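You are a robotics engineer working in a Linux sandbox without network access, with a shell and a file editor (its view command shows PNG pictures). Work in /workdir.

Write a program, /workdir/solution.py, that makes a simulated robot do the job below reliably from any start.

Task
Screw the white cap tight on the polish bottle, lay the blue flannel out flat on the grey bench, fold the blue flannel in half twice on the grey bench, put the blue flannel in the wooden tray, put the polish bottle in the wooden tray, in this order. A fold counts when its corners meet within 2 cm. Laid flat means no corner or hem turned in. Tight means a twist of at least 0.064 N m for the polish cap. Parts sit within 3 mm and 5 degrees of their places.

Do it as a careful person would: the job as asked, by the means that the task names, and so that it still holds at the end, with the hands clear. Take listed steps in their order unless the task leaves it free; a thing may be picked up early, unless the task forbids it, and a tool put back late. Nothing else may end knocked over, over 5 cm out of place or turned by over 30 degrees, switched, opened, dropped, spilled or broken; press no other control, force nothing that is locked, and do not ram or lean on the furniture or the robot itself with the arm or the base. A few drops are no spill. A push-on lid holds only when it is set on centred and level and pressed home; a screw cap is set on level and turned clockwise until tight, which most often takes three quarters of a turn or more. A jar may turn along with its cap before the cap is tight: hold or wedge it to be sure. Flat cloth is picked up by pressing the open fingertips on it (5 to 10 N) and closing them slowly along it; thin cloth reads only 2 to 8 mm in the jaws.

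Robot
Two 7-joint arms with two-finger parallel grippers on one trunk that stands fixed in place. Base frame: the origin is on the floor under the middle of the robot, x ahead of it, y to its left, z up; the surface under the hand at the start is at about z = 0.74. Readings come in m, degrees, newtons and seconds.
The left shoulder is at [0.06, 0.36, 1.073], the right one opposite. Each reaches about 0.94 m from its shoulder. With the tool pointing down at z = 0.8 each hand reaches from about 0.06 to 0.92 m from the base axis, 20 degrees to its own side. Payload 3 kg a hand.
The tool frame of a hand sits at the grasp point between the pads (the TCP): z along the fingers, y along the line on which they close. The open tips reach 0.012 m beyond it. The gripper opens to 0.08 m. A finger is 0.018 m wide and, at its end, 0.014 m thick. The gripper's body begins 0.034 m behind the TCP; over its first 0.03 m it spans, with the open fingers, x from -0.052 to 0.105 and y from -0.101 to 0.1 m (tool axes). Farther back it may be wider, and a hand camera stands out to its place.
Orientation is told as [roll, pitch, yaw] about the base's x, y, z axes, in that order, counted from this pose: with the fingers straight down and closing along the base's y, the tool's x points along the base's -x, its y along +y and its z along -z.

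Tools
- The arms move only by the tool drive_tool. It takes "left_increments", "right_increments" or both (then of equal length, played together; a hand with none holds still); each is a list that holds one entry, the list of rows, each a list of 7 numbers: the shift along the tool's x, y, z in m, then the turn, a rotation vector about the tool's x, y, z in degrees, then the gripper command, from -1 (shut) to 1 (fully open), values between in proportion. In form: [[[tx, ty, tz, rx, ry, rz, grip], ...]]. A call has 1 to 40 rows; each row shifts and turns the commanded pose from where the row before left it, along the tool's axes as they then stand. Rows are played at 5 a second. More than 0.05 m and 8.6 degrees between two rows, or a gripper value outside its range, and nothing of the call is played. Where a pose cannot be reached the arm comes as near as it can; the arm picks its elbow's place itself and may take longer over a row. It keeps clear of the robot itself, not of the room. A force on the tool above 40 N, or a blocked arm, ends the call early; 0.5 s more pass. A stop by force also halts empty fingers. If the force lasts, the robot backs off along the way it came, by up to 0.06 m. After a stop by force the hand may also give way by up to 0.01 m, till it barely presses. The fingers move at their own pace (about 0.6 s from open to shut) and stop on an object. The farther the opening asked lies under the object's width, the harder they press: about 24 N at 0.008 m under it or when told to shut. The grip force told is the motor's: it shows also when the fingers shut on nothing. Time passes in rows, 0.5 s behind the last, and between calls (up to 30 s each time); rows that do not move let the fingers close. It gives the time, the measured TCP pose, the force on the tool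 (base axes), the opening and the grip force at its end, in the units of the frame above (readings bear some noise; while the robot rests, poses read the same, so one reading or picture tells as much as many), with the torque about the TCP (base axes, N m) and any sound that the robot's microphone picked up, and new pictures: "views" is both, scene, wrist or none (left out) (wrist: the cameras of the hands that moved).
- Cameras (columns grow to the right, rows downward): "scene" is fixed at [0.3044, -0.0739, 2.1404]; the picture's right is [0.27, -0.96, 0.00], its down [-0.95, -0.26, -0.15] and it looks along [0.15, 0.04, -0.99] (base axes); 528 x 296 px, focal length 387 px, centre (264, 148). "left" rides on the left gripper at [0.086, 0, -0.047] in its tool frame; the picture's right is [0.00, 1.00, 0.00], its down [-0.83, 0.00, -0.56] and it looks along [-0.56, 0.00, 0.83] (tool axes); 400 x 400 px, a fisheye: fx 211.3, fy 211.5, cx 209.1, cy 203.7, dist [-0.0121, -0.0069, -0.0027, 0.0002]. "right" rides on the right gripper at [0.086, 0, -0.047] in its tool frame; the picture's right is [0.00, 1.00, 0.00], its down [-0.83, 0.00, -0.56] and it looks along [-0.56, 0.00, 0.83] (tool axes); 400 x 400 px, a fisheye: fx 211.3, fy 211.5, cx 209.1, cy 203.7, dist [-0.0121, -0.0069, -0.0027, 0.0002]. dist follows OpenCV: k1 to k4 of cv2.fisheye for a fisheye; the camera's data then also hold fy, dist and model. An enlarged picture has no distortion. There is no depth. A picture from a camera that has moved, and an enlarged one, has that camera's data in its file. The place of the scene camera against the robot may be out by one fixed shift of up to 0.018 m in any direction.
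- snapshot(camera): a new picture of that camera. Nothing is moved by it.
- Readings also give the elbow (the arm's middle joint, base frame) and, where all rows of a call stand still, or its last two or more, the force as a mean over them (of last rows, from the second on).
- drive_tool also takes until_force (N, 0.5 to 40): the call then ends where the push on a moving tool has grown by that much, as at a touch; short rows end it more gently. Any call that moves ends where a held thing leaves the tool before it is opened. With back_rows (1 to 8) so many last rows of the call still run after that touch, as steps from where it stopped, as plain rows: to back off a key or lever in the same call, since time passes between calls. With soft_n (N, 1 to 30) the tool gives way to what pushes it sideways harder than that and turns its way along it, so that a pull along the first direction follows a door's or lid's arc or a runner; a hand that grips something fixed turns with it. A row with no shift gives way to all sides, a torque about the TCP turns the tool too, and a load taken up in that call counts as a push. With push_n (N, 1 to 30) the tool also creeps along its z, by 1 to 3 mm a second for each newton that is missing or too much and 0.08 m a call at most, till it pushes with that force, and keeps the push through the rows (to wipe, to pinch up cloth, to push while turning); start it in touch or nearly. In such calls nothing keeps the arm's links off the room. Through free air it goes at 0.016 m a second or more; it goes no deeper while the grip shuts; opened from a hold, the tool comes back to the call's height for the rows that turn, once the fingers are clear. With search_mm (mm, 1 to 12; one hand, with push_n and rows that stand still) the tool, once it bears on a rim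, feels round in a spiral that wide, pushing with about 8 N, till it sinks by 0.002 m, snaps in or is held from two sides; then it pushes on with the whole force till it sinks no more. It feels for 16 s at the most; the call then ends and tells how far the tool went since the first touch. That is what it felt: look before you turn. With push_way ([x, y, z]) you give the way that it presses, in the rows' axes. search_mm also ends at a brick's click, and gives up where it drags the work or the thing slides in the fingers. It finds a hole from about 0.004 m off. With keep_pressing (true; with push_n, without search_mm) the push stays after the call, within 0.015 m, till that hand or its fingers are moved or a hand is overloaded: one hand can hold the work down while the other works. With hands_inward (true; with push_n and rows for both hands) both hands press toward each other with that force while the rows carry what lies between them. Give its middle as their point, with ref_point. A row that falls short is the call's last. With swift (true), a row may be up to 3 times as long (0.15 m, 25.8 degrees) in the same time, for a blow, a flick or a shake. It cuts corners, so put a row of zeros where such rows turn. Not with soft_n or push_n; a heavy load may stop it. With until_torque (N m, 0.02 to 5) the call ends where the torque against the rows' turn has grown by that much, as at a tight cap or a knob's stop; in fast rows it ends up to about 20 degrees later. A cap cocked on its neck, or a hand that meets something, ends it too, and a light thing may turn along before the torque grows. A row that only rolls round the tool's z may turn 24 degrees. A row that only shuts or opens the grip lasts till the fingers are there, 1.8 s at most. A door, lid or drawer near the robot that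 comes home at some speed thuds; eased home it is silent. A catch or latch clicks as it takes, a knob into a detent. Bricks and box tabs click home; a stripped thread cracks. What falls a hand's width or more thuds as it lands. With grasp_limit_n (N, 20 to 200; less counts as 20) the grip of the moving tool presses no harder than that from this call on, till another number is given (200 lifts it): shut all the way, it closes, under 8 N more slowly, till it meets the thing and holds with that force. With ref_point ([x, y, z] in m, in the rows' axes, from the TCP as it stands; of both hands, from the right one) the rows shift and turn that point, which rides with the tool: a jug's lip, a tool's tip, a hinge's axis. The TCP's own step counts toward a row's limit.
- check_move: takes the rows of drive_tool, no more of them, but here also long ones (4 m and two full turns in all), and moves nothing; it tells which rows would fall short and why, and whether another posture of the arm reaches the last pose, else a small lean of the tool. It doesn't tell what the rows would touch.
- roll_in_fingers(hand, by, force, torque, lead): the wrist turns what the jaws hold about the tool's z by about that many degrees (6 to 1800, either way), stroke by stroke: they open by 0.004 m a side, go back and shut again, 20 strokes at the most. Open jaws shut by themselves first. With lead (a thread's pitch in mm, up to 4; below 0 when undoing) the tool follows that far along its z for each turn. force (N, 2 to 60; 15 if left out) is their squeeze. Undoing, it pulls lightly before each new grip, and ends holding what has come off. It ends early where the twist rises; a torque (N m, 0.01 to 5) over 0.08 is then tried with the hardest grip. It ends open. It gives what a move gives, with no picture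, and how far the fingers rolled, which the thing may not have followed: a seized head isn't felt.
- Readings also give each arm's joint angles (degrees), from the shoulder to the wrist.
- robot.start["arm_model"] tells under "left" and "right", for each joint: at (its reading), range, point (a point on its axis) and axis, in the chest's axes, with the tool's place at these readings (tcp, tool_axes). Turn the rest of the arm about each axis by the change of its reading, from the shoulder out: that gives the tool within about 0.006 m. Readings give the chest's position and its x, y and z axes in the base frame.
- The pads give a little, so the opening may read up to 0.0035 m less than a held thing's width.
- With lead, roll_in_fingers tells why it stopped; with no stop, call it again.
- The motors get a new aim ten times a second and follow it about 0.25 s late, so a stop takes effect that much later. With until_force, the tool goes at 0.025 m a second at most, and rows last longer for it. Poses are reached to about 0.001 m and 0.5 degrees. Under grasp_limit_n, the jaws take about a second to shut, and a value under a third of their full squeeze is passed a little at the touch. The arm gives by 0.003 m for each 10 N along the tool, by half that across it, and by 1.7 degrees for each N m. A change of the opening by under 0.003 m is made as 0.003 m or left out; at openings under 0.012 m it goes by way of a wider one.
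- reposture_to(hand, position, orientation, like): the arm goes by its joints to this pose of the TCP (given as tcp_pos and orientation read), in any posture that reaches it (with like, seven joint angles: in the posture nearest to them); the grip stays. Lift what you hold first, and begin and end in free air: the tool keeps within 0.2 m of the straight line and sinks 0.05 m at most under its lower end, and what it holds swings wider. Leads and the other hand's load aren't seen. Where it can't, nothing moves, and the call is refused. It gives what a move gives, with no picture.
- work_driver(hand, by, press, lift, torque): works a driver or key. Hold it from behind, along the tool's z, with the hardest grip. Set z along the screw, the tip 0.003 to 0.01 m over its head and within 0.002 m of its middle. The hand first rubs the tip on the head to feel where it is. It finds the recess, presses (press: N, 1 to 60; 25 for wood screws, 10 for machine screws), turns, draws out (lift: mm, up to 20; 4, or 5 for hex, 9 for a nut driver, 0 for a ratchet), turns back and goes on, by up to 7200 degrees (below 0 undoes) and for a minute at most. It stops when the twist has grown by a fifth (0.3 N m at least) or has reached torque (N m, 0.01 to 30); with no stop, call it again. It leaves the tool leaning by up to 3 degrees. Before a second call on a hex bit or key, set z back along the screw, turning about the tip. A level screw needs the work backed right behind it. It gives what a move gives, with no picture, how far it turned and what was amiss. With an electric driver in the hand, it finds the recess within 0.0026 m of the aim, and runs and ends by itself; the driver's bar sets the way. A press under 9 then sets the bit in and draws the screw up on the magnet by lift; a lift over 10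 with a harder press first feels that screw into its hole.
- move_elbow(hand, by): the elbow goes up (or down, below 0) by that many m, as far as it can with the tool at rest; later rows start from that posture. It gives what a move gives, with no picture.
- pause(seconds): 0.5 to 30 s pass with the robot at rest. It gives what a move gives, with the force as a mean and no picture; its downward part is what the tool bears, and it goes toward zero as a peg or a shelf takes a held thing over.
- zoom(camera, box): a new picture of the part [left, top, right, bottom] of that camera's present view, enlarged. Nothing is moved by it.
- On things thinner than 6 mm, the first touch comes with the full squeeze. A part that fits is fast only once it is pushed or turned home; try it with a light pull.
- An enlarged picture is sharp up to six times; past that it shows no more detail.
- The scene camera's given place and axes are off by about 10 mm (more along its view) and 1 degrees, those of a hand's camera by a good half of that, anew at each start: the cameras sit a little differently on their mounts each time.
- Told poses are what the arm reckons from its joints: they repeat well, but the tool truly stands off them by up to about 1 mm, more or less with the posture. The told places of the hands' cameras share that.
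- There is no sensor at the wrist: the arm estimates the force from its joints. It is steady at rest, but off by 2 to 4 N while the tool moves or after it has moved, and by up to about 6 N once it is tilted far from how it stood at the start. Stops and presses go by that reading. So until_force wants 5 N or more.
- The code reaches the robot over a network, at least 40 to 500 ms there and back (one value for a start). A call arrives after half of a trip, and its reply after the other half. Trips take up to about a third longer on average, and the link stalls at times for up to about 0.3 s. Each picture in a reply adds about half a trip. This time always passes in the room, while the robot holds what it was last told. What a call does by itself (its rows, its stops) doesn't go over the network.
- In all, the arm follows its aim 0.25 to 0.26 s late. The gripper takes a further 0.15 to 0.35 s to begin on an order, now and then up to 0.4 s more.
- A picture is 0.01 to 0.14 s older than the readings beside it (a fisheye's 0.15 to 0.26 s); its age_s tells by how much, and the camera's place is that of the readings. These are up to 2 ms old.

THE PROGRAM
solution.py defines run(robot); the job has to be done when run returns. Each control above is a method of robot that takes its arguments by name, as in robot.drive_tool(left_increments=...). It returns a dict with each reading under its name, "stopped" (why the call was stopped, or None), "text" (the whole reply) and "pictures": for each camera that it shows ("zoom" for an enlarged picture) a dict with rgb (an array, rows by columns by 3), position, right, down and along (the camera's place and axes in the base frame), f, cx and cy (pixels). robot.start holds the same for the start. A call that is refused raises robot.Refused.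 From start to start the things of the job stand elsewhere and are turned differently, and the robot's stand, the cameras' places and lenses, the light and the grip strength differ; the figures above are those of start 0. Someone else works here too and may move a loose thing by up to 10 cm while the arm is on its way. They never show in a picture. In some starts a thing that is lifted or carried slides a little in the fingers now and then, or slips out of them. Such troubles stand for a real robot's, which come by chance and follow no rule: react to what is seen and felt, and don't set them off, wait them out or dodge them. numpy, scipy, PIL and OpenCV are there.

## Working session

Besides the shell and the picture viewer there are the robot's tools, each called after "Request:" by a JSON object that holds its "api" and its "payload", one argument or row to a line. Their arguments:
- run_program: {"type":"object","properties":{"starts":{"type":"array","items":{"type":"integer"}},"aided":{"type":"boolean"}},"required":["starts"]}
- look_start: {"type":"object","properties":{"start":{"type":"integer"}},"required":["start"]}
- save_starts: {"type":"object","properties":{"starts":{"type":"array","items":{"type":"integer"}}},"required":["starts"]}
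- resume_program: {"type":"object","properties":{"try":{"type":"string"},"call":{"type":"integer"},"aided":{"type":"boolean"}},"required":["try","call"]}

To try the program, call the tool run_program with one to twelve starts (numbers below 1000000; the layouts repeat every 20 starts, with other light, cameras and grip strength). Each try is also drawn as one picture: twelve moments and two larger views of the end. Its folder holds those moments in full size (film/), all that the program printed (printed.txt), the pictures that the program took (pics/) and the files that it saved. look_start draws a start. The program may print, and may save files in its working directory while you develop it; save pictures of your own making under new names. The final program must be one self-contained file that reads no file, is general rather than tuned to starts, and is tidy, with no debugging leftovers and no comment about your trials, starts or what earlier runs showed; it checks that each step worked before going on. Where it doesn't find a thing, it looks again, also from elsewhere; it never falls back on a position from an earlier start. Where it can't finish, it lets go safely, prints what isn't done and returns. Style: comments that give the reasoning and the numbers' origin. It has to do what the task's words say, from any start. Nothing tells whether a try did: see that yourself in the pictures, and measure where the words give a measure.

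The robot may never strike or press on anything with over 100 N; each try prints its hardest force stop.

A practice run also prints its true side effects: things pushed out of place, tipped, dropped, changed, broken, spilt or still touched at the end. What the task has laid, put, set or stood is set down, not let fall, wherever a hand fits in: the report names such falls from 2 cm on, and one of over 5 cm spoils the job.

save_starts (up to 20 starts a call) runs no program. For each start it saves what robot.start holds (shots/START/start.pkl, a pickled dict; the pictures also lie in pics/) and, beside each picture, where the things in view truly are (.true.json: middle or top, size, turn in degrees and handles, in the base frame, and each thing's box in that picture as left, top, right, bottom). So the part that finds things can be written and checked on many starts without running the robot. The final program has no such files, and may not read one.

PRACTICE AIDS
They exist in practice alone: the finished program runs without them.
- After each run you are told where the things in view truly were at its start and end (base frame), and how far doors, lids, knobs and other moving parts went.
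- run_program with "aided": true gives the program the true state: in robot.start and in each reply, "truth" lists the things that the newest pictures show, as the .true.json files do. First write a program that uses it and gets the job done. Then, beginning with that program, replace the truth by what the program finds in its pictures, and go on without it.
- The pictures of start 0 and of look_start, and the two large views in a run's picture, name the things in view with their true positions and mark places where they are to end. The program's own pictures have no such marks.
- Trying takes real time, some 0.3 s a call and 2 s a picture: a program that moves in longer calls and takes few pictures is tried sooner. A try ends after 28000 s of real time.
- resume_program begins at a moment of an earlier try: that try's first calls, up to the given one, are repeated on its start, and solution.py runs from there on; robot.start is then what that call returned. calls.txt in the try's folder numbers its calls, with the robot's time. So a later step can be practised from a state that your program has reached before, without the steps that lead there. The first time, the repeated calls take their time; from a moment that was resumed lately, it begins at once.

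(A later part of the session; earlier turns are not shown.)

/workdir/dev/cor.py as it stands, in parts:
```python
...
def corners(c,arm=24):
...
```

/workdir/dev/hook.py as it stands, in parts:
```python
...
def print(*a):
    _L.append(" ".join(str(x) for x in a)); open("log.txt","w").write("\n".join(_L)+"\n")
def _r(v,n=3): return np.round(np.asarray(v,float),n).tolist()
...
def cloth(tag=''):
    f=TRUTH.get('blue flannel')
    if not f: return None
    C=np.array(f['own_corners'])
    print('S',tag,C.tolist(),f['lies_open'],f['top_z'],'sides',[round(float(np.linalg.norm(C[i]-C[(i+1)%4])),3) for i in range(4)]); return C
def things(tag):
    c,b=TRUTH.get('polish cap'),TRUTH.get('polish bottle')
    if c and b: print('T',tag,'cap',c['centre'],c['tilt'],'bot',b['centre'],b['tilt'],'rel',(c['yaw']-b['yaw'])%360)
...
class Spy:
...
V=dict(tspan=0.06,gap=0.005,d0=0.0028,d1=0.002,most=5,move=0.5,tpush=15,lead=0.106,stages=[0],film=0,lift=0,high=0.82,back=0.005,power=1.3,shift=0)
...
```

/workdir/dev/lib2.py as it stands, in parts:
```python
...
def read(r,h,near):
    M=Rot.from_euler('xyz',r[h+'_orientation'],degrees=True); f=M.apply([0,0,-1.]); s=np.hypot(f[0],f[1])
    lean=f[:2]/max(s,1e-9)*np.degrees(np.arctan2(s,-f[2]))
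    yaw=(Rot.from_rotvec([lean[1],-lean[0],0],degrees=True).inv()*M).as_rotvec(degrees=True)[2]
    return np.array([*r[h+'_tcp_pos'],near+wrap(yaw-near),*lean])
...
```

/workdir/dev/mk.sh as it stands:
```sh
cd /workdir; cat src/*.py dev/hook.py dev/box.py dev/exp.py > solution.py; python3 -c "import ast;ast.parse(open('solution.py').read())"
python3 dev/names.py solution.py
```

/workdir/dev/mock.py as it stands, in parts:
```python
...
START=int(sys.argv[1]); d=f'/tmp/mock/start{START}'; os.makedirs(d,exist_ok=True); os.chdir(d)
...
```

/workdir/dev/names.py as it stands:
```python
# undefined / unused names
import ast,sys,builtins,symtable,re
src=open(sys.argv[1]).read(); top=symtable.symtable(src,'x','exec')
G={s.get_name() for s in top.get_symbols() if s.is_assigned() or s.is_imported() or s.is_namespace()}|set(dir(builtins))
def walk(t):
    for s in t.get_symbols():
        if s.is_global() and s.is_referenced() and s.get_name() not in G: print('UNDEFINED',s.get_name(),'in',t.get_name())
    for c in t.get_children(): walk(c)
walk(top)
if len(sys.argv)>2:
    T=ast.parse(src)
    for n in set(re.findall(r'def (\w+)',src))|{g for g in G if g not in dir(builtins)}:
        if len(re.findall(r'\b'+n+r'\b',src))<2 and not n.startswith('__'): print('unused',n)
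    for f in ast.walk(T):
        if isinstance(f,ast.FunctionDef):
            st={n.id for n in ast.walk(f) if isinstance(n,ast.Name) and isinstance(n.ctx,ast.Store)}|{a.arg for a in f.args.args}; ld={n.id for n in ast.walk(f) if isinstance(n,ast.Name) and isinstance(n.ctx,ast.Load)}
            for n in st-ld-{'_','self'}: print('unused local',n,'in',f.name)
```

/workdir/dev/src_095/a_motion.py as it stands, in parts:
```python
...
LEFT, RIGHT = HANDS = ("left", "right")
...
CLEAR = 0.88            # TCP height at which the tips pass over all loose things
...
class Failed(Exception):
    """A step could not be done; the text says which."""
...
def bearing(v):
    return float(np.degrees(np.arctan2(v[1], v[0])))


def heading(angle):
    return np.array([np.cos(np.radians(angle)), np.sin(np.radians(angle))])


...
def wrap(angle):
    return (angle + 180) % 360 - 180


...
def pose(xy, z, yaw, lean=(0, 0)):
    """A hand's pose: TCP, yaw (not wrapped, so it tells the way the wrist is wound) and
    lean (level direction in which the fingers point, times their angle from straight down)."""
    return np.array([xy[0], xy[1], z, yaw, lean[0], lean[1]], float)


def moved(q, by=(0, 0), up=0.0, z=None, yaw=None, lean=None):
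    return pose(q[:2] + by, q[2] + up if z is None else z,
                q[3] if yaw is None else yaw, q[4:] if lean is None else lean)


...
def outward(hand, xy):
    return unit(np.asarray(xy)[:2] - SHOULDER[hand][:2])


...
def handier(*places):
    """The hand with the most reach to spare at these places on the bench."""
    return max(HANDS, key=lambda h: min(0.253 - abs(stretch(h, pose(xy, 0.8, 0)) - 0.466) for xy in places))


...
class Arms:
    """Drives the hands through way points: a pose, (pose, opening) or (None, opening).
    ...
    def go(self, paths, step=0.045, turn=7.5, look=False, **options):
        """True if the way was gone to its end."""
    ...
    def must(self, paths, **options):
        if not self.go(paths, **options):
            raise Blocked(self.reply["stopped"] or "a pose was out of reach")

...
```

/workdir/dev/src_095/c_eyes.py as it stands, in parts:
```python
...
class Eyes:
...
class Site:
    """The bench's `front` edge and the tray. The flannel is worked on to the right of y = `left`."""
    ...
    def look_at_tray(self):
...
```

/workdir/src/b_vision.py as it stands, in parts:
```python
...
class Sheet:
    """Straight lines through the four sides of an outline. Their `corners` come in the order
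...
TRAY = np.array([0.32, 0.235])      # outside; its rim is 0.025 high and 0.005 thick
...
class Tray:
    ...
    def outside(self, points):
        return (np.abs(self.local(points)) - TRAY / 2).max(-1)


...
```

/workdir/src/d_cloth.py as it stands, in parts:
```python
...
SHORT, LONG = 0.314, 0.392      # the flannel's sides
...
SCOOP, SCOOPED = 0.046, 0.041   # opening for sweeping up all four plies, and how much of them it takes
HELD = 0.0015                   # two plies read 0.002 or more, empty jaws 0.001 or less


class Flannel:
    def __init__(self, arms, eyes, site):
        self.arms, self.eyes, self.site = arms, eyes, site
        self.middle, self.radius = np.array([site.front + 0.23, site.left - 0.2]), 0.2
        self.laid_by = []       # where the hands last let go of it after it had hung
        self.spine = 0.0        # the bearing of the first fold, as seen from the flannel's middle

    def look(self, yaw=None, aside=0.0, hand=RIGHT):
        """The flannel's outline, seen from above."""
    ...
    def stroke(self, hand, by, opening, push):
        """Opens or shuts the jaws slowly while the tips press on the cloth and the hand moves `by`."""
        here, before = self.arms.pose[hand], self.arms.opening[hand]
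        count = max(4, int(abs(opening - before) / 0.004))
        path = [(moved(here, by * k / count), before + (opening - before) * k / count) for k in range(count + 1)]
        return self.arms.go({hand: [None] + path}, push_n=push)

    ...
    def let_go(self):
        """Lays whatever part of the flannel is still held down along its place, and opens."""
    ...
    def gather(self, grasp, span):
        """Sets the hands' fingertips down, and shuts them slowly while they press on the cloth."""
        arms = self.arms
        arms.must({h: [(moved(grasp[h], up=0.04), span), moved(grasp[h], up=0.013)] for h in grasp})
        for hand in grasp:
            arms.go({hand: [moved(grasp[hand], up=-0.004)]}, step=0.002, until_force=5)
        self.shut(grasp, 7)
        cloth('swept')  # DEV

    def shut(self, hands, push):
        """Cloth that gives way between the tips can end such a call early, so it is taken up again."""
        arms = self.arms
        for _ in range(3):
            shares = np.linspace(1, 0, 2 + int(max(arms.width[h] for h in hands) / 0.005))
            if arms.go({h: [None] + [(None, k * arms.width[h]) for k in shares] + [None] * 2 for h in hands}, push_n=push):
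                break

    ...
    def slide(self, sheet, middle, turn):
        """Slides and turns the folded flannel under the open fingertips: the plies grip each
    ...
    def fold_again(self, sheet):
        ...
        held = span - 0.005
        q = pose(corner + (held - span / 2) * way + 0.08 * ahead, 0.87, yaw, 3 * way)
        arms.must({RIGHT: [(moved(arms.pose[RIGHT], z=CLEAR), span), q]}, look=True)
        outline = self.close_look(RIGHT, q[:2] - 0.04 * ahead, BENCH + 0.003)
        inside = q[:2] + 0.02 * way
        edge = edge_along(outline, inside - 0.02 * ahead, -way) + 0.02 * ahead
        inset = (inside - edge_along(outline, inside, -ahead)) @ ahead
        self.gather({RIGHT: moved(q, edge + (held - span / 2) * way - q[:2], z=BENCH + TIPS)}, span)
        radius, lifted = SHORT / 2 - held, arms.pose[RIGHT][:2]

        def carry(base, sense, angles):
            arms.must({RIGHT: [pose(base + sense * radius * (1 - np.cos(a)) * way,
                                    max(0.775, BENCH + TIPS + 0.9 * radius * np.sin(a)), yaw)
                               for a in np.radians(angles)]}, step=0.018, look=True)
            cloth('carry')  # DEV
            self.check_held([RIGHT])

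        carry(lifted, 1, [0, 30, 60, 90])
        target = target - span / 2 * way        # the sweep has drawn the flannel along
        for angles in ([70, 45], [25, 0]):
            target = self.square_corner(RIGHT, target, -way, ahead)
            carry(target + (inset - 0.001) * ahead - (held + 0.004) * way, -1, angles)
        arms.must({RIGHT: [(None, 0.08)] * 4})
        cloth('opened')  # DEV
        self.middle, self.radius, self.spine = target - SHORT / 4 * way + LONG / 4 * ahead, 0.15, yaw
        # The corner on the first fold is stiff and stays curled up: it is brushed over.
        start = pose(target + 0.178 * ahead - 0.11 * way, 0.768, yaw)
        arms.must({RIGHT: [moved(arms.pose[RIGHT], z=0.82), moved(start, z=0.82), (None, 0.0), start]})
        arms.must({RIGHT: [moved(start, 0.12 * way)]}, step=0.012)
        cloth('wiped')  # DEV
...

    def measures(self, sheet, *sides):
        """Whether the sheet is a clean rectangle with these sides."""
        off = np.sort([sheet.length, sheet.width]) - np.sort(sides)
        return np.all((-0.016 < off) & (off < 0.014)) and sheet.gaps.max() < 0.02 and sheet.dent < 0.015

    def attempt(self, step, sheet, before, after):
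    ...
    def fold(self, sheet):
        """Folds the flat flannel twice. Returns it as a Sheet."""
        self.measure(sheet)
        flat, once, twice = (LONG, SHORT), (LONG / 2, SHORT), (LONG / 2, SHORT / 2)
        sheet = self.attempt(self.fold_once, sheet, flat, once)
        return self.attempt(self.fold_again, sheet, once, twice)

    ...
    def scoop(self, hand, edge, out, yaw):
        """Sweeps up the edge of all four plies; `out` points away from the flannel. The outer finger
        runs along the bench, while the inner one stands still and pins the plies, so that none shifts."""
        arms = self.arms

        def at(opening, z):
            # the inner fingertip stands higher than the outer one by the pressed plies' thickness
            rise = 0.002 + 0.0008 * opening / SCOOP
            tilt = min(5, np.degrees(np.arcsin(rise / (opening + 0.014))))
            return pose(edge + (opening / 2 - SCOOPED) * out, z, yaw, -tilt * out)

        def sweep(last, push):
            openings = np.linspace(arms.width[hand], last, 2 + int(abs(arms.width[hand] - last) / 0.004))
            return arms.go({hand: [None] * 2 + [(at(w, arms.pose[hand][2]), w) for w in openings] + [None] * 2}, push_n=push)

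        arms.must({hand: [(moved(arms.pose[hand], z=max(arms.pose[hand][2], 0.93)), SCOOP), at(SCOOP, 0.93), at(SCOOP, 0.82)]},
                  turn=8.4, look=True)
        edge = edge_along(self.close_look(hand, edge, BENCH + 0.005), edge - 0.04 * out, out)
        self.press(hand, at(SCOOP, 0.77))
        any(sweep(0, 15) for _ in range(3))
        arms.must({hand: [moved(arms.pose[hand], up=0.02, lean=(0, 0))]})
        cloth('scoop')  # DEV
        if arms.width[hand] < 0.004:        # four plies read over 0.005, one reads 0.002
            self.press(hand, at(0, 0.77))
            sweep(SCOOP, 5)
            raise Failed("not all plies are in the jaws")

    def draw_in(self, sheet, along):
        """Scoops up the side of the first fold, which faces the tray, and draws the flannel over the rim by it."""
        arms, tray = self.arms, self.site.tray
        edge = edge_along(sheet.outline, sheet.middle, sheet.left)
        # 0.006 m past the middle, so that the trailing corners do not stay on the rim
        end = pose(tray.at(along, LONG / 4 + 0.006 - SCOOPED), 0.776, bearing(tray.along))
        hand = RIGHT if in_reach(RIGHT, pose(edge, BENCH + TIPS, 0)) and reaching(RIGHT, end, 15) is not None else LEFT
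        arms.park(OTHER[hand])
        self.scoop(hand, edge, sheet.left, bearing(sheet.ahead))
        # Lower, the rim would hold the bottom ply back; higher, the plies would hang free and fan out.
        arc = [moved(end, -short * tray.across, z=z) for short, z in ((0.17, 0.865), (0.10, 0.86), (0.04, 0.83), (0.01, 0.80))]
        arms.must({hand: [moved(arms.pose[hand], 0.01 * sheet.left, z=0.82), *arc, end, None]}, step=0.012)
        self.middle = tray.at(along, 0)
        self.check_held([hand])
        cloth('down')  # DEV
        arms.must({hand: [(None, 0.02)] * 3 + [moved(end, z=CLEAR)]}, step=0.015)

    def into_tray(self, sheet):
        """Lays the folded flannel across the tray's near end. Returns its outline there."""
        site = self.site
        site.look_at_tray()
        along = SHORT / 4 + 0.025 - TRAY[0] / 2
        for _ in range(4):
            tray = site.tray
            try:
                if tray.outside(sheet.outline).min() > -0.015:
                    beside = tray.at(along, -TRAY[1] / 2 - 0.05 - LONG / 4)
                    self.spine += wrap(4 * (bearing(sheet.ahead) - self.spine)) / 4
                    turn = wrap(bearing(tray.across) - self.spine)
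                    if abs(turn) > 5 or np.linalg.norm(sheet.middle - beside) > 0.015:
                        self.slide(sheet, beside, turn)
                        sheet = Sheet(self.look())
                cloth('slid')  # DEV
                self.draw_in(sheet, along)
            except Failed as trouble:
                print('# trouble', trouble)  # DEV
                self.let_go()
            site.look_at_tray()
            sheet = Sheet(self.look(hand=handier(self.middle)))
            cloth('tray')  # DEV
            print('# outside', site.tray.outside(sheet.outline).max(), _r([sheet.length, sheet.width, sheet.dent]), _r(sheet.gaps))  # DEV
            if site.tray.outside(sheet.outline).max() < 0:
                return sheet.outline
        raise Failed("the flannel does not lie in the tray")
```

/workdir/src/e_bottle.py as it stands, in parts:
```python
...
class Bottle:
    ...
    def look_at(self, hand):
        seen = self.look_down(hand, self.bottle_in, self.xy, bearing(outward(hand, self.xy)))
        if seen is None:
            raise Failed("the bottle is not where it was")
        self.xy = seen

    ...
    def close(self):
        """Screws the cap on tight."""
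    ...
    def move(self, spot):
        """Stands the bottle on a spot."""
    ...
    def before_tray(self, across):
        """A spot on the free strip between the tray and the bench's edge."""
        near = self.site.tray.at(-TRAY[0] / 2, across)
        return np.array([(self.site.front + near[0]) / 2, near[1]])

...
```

```bash
cd /workdir; cat > dev/sides.py <<'E'
import glob,re,ast,sys,numpy as np
rows={'fold_once':[],'fold_again':[]}
for f in sorted(sum([glob.glob('/workdir/runs/%s_start*/log.txt'%p) for p in sys.argv[1:]],[])):
    L=open(f).read().split('\n')
    for i,l in enumerate(L):
        m=re.match(r'S (fold_once|fold_again) (\[\[.*?\]\])',l)
        if m and L[i+1].startswith('# sheet'):
            C=np.array(ast.literal_eval(m.group(2)))
            a,g,K=ast.literal_eval('('+L[i+1][8:].replace('] [','],[')+')'); K=np.array(K)
            D=np.linalg.norm(C[:,None]-C,axis=-1)
            off=np.sort(D,1)[:,1].max() if m.group(1)=='fold_once' else D.max()
            s=[np.linalg.norm(K[k]-K[(k+1)%4]) for k in range(4)]
            rows[m.group(1)].append((round(off*1000),f.split('/')[-2],np.round(np.array(s)*1000).astype(int).tolist(),round(a[2]*1000),np.round(np.array(g)*1000).astype(int).tolist()))
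for k in rows:
    print(k,len(rows[k]))
    for r in sorted(rows[k]): print(*r)
E
python3 dev/sides.py '08[0-9]' '09*' | awk 'NR<4 || 1' | cut -c1-80 | head -120
```

```text
fold_once 48
5 080_start1019 [317, 197, 312, 194] 1 [4, 6, 0, 0]
6 080_start1012 [319, 197, 318, 195] 2 [5, 4, 1, 1]
6 080_start1017 [317, 198, 310, 194] 3 [3, 6, 1, 0]
6 087_start1023 [317, 195, 312, 195] 3 [5, 4, 1, 0]
6 087_start1024 [318, 195, 311, 194] 2 [3, 6, 0, 1]
7 087_start1020 [317, 197, 313, 195] 2 [4, 6, 0, 1]
7 087_start1027 [318, 196, 315, 195] 1 [1, 5, 1, 1]
7 095_start1041 [319, 196, 313, 195] 2 [3, 5, 0, 1]
7 095_start1052 [318, 196, 313, 196] 1 [5, 4, 1, 0]
8 095_start1040 [320, 196, 312, 195] 2 [5, 6, 1, 1]
8 095_start1048 [318, 196, 311, 194] 2 [3, 6, 0, 0]
9 080_start1007 [316, 195, 314, 197] 2 [3, 5, 0, 0]
9 080_start1011 [317, 197, 313, 194] 2 [4, 5, 0, 1]
9 080_start1013 [314, 196, 314, 196] 2 [2, 4, 1, 2]
9 080_start1014 [323, 195, 310, 195] 2 [5, 5, 1, 0]
9 087_start1021 [317, 197, 313, 196] 2 [5, 6, 0, 1]
9 087_start1031 [315, 195, 313, 195] 2 [5, 5, 1, 1]
9 087_start1036 [316, 196, 312, 196] 3 [4, 6, 1, 1]
10 080_start1015 [315, 197, 315, 195] 2 [1, 5, 0, 2]
10 087_start1020 [320, 196, 312, 194] 2 [5, 6, 0, 1]
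10 087_start1022 [318, 196, 315, 196] 2 [3, 4, 1, 2]
10 087_start1029 [321, 195, 312, 195] 1 [5, 6, 0, 0]
10 095_start1043 [321, 194, 314, 196] 2 [4, 6, 1, 1]
10 095_start1046 [324, 196, 311, 196] 2 [5, 6, 1, 0]
11 080_start1005 [320, 195, 314, 196] 1 [2, 4, 0, 2]
11 080_start1018 [319, 195, 309, 196] 3 [3, 6, 1, 0]
11 081_start1005 [320, 197, 314, 195] 2 [1, 5, 1, 2]
11 082_start1005 [320, 196, 314, 196] 2 [2, 5, 0, 2]
11 083_start1005 [320, 196, 313, 196] 2 [2, 4, 0, 1]
11 084_start1005 [320, 196, 313, 196] 2 [2, 4, 0, 1]
11 085_start1005 [320, 196, 313, 196] 2 [2, 4, 0, 1]
11 086_start1005 [320, 196, 314, 196] 2 [2, 5, 0, 2]
11 087_start1033 [318, 197, 313, 195] 2 [2, 6, 1, 1]
11 095_start1042 [319, 194, 315, 197] 2 [4, 4, 0, 2]
11 095_start1051 [319, 198, 310, 193] 3 [4, 7, 0, 1]
12 095_start1045 [317, 194, 309, 200] 3 [5, 6, 0, 1]
12 095_start1050 [323, 196, 313, 195] 1 [4, 4, 1, 0]
33 080_start1006 [317, 203, 315, 197] 8 [1, 20, 1, 4]
37 095_start1049 [327, 205, 310, 191] 6 [3, 18, 1, 0]
309 080_start1016 [312, 395, 308, 393] 2 [2, 6, 8, 9]
309 080_start1016 [312, 395, 308, 394] 2 [2, 6, 8, 10]
309 080_start1016 [312, 395, 308, 395] 2 [1, 6, 7, 9]
309 080_start1016 [312, 397, 307, 391] 3 [2, 8, 10, 8]
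309 080_start1016 [312, 398, 307, 391] 2 [2, 9, 9, 8]
309 080_start1016 [312, 398, 308, 392] 3 [2, 9, 10, 7]
309 080_start1016 [312, 399, 308, 391] 3 [2, 8, 9, 8]
309 080_start1016 [313, 398, 307, 392] 2 [2, 8, 10, 7]
309 080_start1016 [314, 399, 308, 391] 2 [3, 11, 10, 8]
fold_again 35
6 095_start1040 [162, 197, 158, 196] 1 [4, 3, 1, 3]
9 095_start1041 [161, 197, 156, 196] 1 [4, 3, 0, 2]
9 095_start1051 [159, 195, 154, 197] 1 [3, 3, 1, 2]
10 095_start1048 [160, 200, 159, 201] 1 [1, 5, 2, 8]
12 095_start1045 [161, 197, 156, 199] 1 [3, 3, 1, 3]
13 087_start1029 [160, 197, 159, 196] 3 [0, 5, 2, 13]
13 095_start1046 [160, 196, 158, 198] 1 [3, 2, 1, 3]
14 087_start1033 [163, 199, 159, 197] 1 [2, 5, 1, 6]
15 082_start1005 [165, 199, 145, 198] 1 [3, 6, 2, 2]
15 095_start1042 [162, 198, 160, 199] 1 [4, 2, 3, 4]
16 087_start1024 [163, 197, 157, 199] 1 [3, 3, 1, 5]
16 095_start1043 [162, 200, 159, 201] 1 [0, 6, 1, 11]
16 095_start1050 [162, 197, 159, 202] 1 [2, 4, 1, 11]
17 095_start1052 [161, 197, 160, 197] 1 [3, 3, 1, 6]
18 080_start1005 [202, 157, 201, 159] 1 [3, 1, 2, 4]
18 080_start1014 [204, 156, 207, 162] 2 [6, 2, 13, 3]
18 080_start1017 [204, 155, 197, 157] 1 [5, 1, 1, 1]
18 087_start1027 [164, 198, 157, 197] 1 [4, 3, 1, 3]
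19 080_start1015 [200, 158, 202, 153] 1 [1, 2, 3, 3]
20 080_start1018 [200, 157, 198, 157] 1 [3, 1, 3, 1]
20 084_start1005 [160, 197, 156, 201] 2 [5, 4, 4, 6]
21 080_start1012 [202, 159, 202, 160] 1 [1, 2, 2, 6]
24 081_start1005 [199, 159, 195, 156] 1 [2, 2, 2, 0]
27 087_start1022 [159, 198, 157, 196] 1 [1, 3, 2, 2]
33 080_start1007 [197, 161, 197, 157] 1 [1, 1, 5, 1]
33 080_start1011 [201, 154, 203, 164] 1 [0, 1, 1, 4]
33 080_start1019 [198, 159, 207, 155] 1 [1, 1, 9, 7]
33 085_start1005 [173, 199, 163, 196] 1 [1, 5, 4, 2]
36 080_start1013 [196, 159, 198, 154] 1 [1, 1, 3, 0]
62 086_start1005 [164, 200, 153, 195] 2 [9, 4, 1, 5]
72 080_start1006 [206, 158, 198, 157] 9 [10, 8, 16, 2]
109 087_start1020 [287, 459, 290, 593] 47 [120, 5, 86, 1]
132 083_start1005 [137, 200, 162, 239] 2 [1, 3, 2, 13]
305 087_start1020 [314, 228, 193, 205] 16 [18, 7, 28, 3]
307 095_start1049 [349, 223, 212, 220] 16 [5, 40, 3, 27]
```

```bash
cd /workdir; cat dev/f2.py; python3 dev/f2.py '08[2-7]*'; python3 dev/f2.py '095*'; grep -n "gather\|shut\|swept" runs/095_start1049/log.txt | cut -c1-330
```

```text
import sys,glob,re,numpy as np,ast
rows=[]
for f in sorted(glob.glob('/workdir/runs/'+sys.argv[1]+'/log.txt')):
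    L=open(f).read().split('\n'); S=[]
    for i,l in enumerate(L):
        m=re.match(r'S (\w+) (\[\[.*\]\]) (\S+) (\S+)',l)
        if m: S.append((m[1],np.array(ast.literal_eval(m[2]))*1000,float(m[4])*1000-740,i))
    for k,s in enumerate(S):
        if s[0]=='fold_once' and k+6<len(S) and S[k+1][0]=='swept':
            b=next((t for t in S[k:] if t[0]=='bent'),None)
            if b is None: continue
            C0,C1=s[1],S[k+1][1]; i=S[k+1][3]
            w=[re.findall(r' w(\d+\.\d)',L[j]) for j in (i-1,S[k+2][3]-1,S[k+4][3]-1)]
            F=re.findall(r' F(\[.*?\])',L[i-1]); n=sum('shut' in l for l in L[i-4:i])
            mv=np.linalg.norm((C1-C0)[:,:2],axis=1)
            C=b[1]; lo=C[:,2].argmin()
            D=np.linalg.norm(C[:,None]-C[None],axis=-1).max()
            print(f.split('/')[-2],n,sum(w,[]),F,'moved',mv.round().astype(int),'top',round(S[k+2][2]),'off',[tuple((c-C[lo])[:2].round().astype(int).tolist()) for c in C],round(D))
086_start1005 1 ['8.5', '8.3', '8.3'] ['[0, -1, 7]'] moved [ 9 11 13  9] top 124 off [(-7, 7), (0, 14), (6, -53), (0, 0)] 67
087_start1022 1 ['7.0', '6.7', '6.7'] ['[-1, 0, 7]'] moved [21 17 18 19] top 123 off [(-5, -6), (0, 0), (-5, 4), (-1, 2)] 15
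087_start1024 1 ['6.9', '6.8', '6.8'] ['[1, 0, 3]'] moved [14 17 19 13] top 122 off [(-3, 5), (-3, 11), (-6, 7), (0, 0)] 13
087_start1027 1 ['6.5', '6.5', '6.5'] ['[2, 0, 7]'] moved [10 12 14 10] top 122 off [(-4, 4), (-3, 5), (-3, 2), (0, 0)] 13
087_start1029 1 ['7.3', '7.3', '7.3'] ['[0, 1, 7]'] moved [12 15 17 11] top 120 off [(-3, 9), (-2, 9), (-2, 7), (0, 0)] 12
087_start1033 1 ['7.0', '6.9', '6.9'] ['[0, 2, 8]'] moved [11 13 16 10] top 119 off [(-4, 8), (-5, 7), (-5, 4), (0, 0)] 12
095_start1040 1 ['6.6', '6.6', '6.6'] ['[0, 0, 3]'] moved [13 16 17 12] top 121 off [(-2, 6), (-2, 5), (-2, 3), (0, 0)] 6
095_start1041 1 ['8.1', '7.9', '7.9'] ['[1, 1, 1]'] moved [13 16 18 13] top 120 off [(-1, 6), (0, 3), (-2, -1), (0, 0)] 9
095_start1042 1 ['6.4', '6.4', '6.4'] ['[0, 2, 7]'] moved [16 10 10 12] top 125 off [(-4, -3), (0, 0), (-4, 4), (-3, 0)] 15
095_start1043 1 ['7.4', '7.0', '7.0'] ['[0, 2, 6]'] moved [10 13 16 10] top 120 off [(-9, 6), (-14, 7), (-11, 3), (0, 0)] 16
095_start1045 1 ['6.7', '6.6', '6.6'] ['[2, -2, 7]'] moved [12 13 15 11] top 121 off [(-4, 9), (-2, 8), (-3, 5), (0, 0)] 12
095_start1046 1 ['7.3', '7.2', '7.2'] ['[0, 2, 17]'] moved [15 16 18 14] top 123 off [(-3, 8), (-3, 6), (-4, 2), (0, 0)] 13
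095_start1048 1 ['6.4', '6.4', '6.4'] ['[2, -1, 2]'] moved [11 13 15 11] top 120 off [(-2, 2), (-5, 3), (-5, -2), (0, 0)] 10
095_start1049 1 ['2.8', '2.8', '2.8'] ['[-1, -1, 6]'] moved [18 11  6  7] top 120 off [(12, 286), (51, 291), (0, 0), (17, 307)] 307
095_start1050 1 ['7.5', '7.5', '7.5'] ['[-6, -1, 26]'] moved [11 14 15 11] top 122 off [(-6, 7), (-9, 12), (-9, 10), (0, 0)] 16
095_start1051 1 ['7.0', '6.8', '6.8'] ['[-1, -2, 7]'] moved [11 18 16 10] top 122 off [(-3, 5), (-1, 6), (-4, -1), (0, 0)] 9
095_start1052 1 ['4.6', '4.6', '4.6'] ['[1, 1, 7]'] moved [10 14 17 10] top 120 off [(-4, 5), (-4, 16), (-3, 15), (0, 0)] 17
122:105 gather:1129 t219+1.6(2) l[0.603, -0.145, 0.766][0, 0, -93] w52.3 F[0, 1, 0] q[18, 66, 37, 72, -42, 55, -32] r[0.588, -0.42, 0.765][0, 0, 87] w51.8 F[0, 0, 0] q[-16, 31, 8, 129, -12, 21, -85]  
123:106 gather:1131 t221+2.5(4) l[0.604, -0.143, 0.754][0, 0, -93] w52.3 F[0, 1, 1] q[18, 68, 37, 71, -42, 54, -32] stopped in row 10 (left hand): the force on the tool changed by as much as was asked; the commanded pose now l 
124:107 gather:1131 t223+2.1(5) r[0.589, -0.42, 0.754][0, 0, 87] w51.8 F[1, -1, 1] q[-16, 33, 8, 128, -12, 20, -84] stopped in row 8 (right hand): the force on the tool changed by as much as was asked; the commanded pose now l 
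125:108 shut:1140 t230+6.4(21) l[0.605, -0.145, 0.754][0, 0, -93] w2.3 F[0, 1, 7] q[18, 68, 36, 70, -42, 55, -31] r[0.589, -0.42, 0.754][0, 0, 87] w2.4 F[1, -1, 6] q[-16, 33, 8, 128, -12, 20, -85]  
126:S swept [[0.43, -0.117, 0.741], [0.425, -0.433, 0.741], [0.773, -0.446, 0.748], [0.78, -0.138, 0.743]] 0.89 0.76 sides [0.316, 0.348, 0.308, 0.351]
139:118 gather:1129 t259+1.2(1) r[0.449, -0.429, 0.765][3, 0, 0] w44.4 F[0, -1, 2] q[-21, 20, 9, 154, -1, 8, -11]  
140:119 gather:1131 t261+2.1(4) r[0.451, -0.429, 0.754][3, 0, 0] w44.4 F[0, -1, 1] q[-21, 22, 9, 153, -2, 6, -12] stopped in row 8 (right hand): the force on the tool changed by as much as was asked; the commanded pose now l 
141:120 shut:1140 t270+9.4(31) r[0.451, -0.429, 0.754][3, 0, 1] w2.8 F[-1, -1, 6] q[-21, 22, 8, 153, -2, 6, -12]  
142:S swept [[0.385, -0.149, 0.742], [0.421, -0.442, 0.742], [0.379, -0.44, 0.741], [0.392, -0.13, 0.741]] 0.51 0.758 sides [0.295, 0.042, 0.31, 0.02]
```

```bash
cd /workdir; python3 - <<'E'
def sub(f,a,b):
    s=open(f).read(); assert s.count(a)==1,(f,a,s.count(a)); open(f,'w').write(s.replace(a,b))
f='src/d_cloth.py'
sub(f,'''HELD = 0.0015                   # two plies read 0.002 or more, empty jaws 0.001 or less
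''','''HELD = 0.0015                   # a pinch of one ply reads 0.002 to 0.003, empty jaws 0.001 or less
SEVERAL = 0.004                 # a pinch of several plies reads more than this
''')
sub(f,'self.shut(grasp, 7)','self.shut(grasp, 10)')
sub(f,'''        radius, lifted = SHORT / 2 - held, arms.pose[RIGHT][:2]
''','''        if arms.width[RIGHT] < SEVERAL:
            self.stroke(RIGHT, np.zeros(2), span, 5)
            raise Failed("not both plies are in the jaws")
        radius, lifted = SHORT / 2 - held, arms.pose[RIGHT][:2]
''')
sub(f,'(held + 0.004) * way','(held + 0.007) * way')
sub(f,'if arms.width[hand] < 0.004:        # four plies read over 0.005, one reads 0.002','if arms.width[hand] < SEVERAL:')
sub(f,'''    def measures(self, sheet, *sides):
        """Whether the sheet is a clean rectangle with these sides."""
        off = np.sort([sheet.length, sheet.width]) - np.sort(sides)
        return np.all((-0.016 < off) & (off < 0.014)) and sheet.gaps.max() < 0.02 and sheet.dent < 0.015
''','''    def measures(self, sheet, length, width, gap):
        """Whether the sheet is a clean rectangle with these sides. Plies that lie askew
        leave a gap at a corner, of half the distance between their own corners."""
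        off = np.array([sheet.length, sheet.width]) - (length, width)
        return np.all((-0.016 < off) & (off < 0.014)) and sheet.gaps.max() < gap and sheet.dent < 0.015
''')
sub(f,'''        flat, once, twice = (LONG, SHORT), (LONG / 2, SHORT), (LONG / 2, SHORT / 2)
''','''        self.laid_by = []
        flat, once, twice = (LONG, SHORT, 0.02), (LONG / 2, SHORT, 0.013), (LONG / 2, SHORT / 2, 0.02)
''')
sub(f,'''        arc = [moved(end, -short * tray.across, z=z) for short, z in ((0.17, 0.865), (0.10, 0.86), (0.04, 0.83), (0.01, 0.80))]''',
'''        arc = [moved(end, -short * tray.across, z=z) for short, z in ((0.185, 0.87), (0.11, 0.865), (0.04, 0.83), (0.01, 0.80))]''')
sub(f,'[(None, 0.02)] * 3 + [moved(end, z=CLEAR)]','[(None, SCOOP)] * 4 + [moved(end, z=CLEAR)]')
s=open(f).read()
i=s.index('    def into_tray(self, sheet)')
s=s[:i]+'''    def into_tray(self, sheet):
        """Lays the folded flannel across the tray's near end. Returns its outline there."""
        site = self.site
        site.look_at_tray()
        along = SHORT / 4 + 0.025 - TRAY[0] / 2
        for _ in range(4):
            tray = site.tray
            self.spine += wrap(4 * (bearing(sheet.ahead) - self.spine)) / 4
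            turn = wrap(bearing(tray.across) - self.spine)
            try:
                if tray.outside(sheet.middle) < -0.06:      # only a hem is left on the rim
                    self.slide(sheet, tray.at(along, 0), np.clip(turn, -20, 20))
                else:
                    beside = tray.at(along, -TRAY[1] / 2 - 0.05 - LONG / 4)
                    amiss = abs(turn) > 5 or np.linalg.norm(sheet.middle - beside) > 0.015
                    if amiss and tray.outside(sheet.outline).min() > -0.015:
                        self.slide(sheet, beside, turn)
                        sheet = Sheet(self.look())
                    cloth('slid')  # DEV
                    self.draw_in(sheet, along)
            except Failed as trouble:
                print('# trouble', trouble)  # DEV
                self.let_go()
            site.look_at_tray()
            sheet = Sheet(self.look(hand=handier(self.middle)))
            cloth('tray')  # DEV
            print('# outside', site.tray.outside(sheet.outline).max(), _r([sheet.length, sheet.width, sheet.dent]), _r(sheet.gaps))  # DEV
            # the outline is drawn at the bench's height, so a hem that stands up by the rim shows up to 0.01 m too far out
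            if site.tray.outside(sheet.outline).max() < 0.01:
                return sheet.outline
        raise Failed("the flannel does not lie in the tray")
'''
open(f,'w').write(s)
E
grep -h "# outside" runs/095*/log.txt; grep -h -A1 "S fold_again" runs/095*/log.txt | grep sheet | cut -c1-60;  grep -h "# sheet" runs/087_start1020/log.txt | cut -c1-70
```

```text
# outside -0.010815230828497141 [0.161, 0.194, 0.004] [0.004, 0.003, 0.003, 0.008]
# outside -0.01310059588901201 [0.158, 0.192, 0.007] [0.006, 0.005, 0.004, 0.007]
# outside -0.0033331616312987367 [0.159, 0.199, 0.002] [0.003, 0.001, 0.001, 0.001]
# outside -0.010971765092023786 [0.162, 0.204, 0.002] [0.002, 0.007, 0.003, 0.004]
# outside -0.010529934688614212 [0.16, 0.195, 0.006] [0.005, 0.005, 0.003, 0.013]
# outside -0.007596578641630797 [0.161, 0.192, 0.009] [0.005, 0.001, 0.003, 0.008]
# outside -0.009457760641472468 [0.161, 0.184, 0.01] [0.0, 0.001, 0.004, 0.011]
# outside -0.011436308802305908 [0.162, 0.201, 0.004] [0.003, 0.009, 0.002, 0.002]
# outside -0.010283850614618853 [0.158, 0.202, 0.001] [0.004, 0.006, 0.003, 0.003]
# outside 0.020463572299562804 [0.164, 0.185, 0.004] [0.008, 0.024, 0.006, 0.011]
# outside 0.016607028901060805 [0.163, 0.184, 0.006] [0.007, 0.024, 0.005, 0.011]
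# outside 0.026968335071680283 [0.164, 0.154, 0.003] [0.007, 0.012, 0.004, 0.01]
# outside 0.04019912923285349 [0.163, 0.159, 0.003] [0.001, 0.016, 0.003, 0.021]
# sheet [0.197, 0.16, 0.001] [0.004, 0.003, 0.001, 0.003] [[
# sheet [0.197, 0.159, 0.001] [0.004, 0.003, 0.0, 0.002] [[0
# sheet [0.198, 0.161, 0.001] [0.004, 0.002, 0.003, 0.004] [
# sheet [0.201, 0.16, 0.001] [0.0, 0.006, 0.001, 0.011] [[0.
# sheet [0.198, 0.159, 0.001] [0.003, 0.003, 0.001, 0.003] [
# sheet [0.198, 0.16, 0.001] [0.003, 0.002, 0.001, 0.003] [[
# sheet [0.201, 0.159, 0.001] [0.001, 0.005, 0.002, 0.008] [
# sheet [0.208, 0.245, 0.016] [0.005, 0.04, 0.003, 0.027] [[
# sheet [0.2, 0.16, 0.001] [0.002, 0.004, 0.001, 0.011] [[0.
# sheet [0.196, 0.157, 0.001] [0.003, 0.003, 0.001, 0.002] [
# sheet [0.197, 0.16, 0.001] [0.003, 0.003, 0.001, 0.006] [[
# sheet [0.2, 0.171, 0.023] [0.006, 0.057, 0.009, 0.017] [169.0, 144.0
# sheet [0.39, 0.312, 0.003] [0.005, 0.008, 0.007, 0.011] [131.0, 154.
# sheet [0.393, 0.31, 0.004] [0.001, 0.005, 0.004, 0.011] [102.0, 113.
# sheet [0.195, 0.316, 0.002] [0.005, 0.006, 0.0, 0.001] [[0.34, -0.18
# sheet [0.203, 0.227, 0.016] [0.018, 0.007, 0.028, 0.003] [[0.341, -0
# sheet [0.204, 0.224, 0.016] [0.018, 0.007, 0.028, 0.004] [60.0, 111.
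# sheet [0.257, 0.277, 0.017] [0.014, 0.028, 0.011, 0.004] [127.0, 122
# sheet [0.271, 0.274, 0.005] [0.005, 0.001, 0.004, 0.006] [172.0, 113
# sheet [0.309, 0.392, 0.004] [0.007, 0.006, 0.009, 0.004] [134.0, 117
# sheet [0.387, 0.311, 0.003] [0.002, 0.006, 0.005, 0.012] [96.0, 110.
# sheet [0.395, 0.31, 0.002] [0.002, 0.006, 0.003, 0.011] [110.0, 102.
# sheet [0.196, 0.315, 0.002] [0.004, 0.006, 0.0, 0.001] [[0.34, -0.19
# sheet [0.523, 0.21, 0.047] [0.12, 0.005, 0.086, 0.001] [[0.29, -0.23
```

```bash
cd /workdir; cat > dev/exp.py <<'E'
V.update(limit=36*60)
_run=run
KNOCK={1080:0,1082:80,1084:-80}
def run(robot):
    robot=Spy(robot)
    try:
        if START not in KNOCK: return _run(robot)
        V.update(limit=20*60)
        arms=Arms(robot); eyes=Eyes(arms)
        site=Site(eyes); flannel=Flannel(arms,eyes,site); B=Bottle(arms,eyes,site,flannel)
        B.close()
        tray=site.tray
        B.move(B.before_tray(0.03)); ang=bearing(tray.along)+KNOCK[START]
        way=heading(ang); hand=handier(B.xy)
        B.look_at(hand)
        q=pose(B.xy-0.045*way,0.845,bearing(outward(hand,B.xy)))
        arms.must({hand:[(moved(q,z=0.9),0.0),q]})
        arms.go({hand:[moved(q,0.075*way),moved(q,0.075*way,z=0.93),None,None,None,None]},step=0.008)
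        things('knocked')
        B.move(tray.at(0.06,0.05))
        things('end')
    except Failed as e: print('FAILED',e)
    except SystemExit: print('FAILED time limit')
E
sh dev/mk.sh; for s in 1067 1073 1079; do timeout 250 python3 dev/mock.py $s FAILED Not '# trouble' 2>&1 | tail -4 | cut -c1-200; done
```

```text
1067 t=416

1073 t=368

1079 t=408
```

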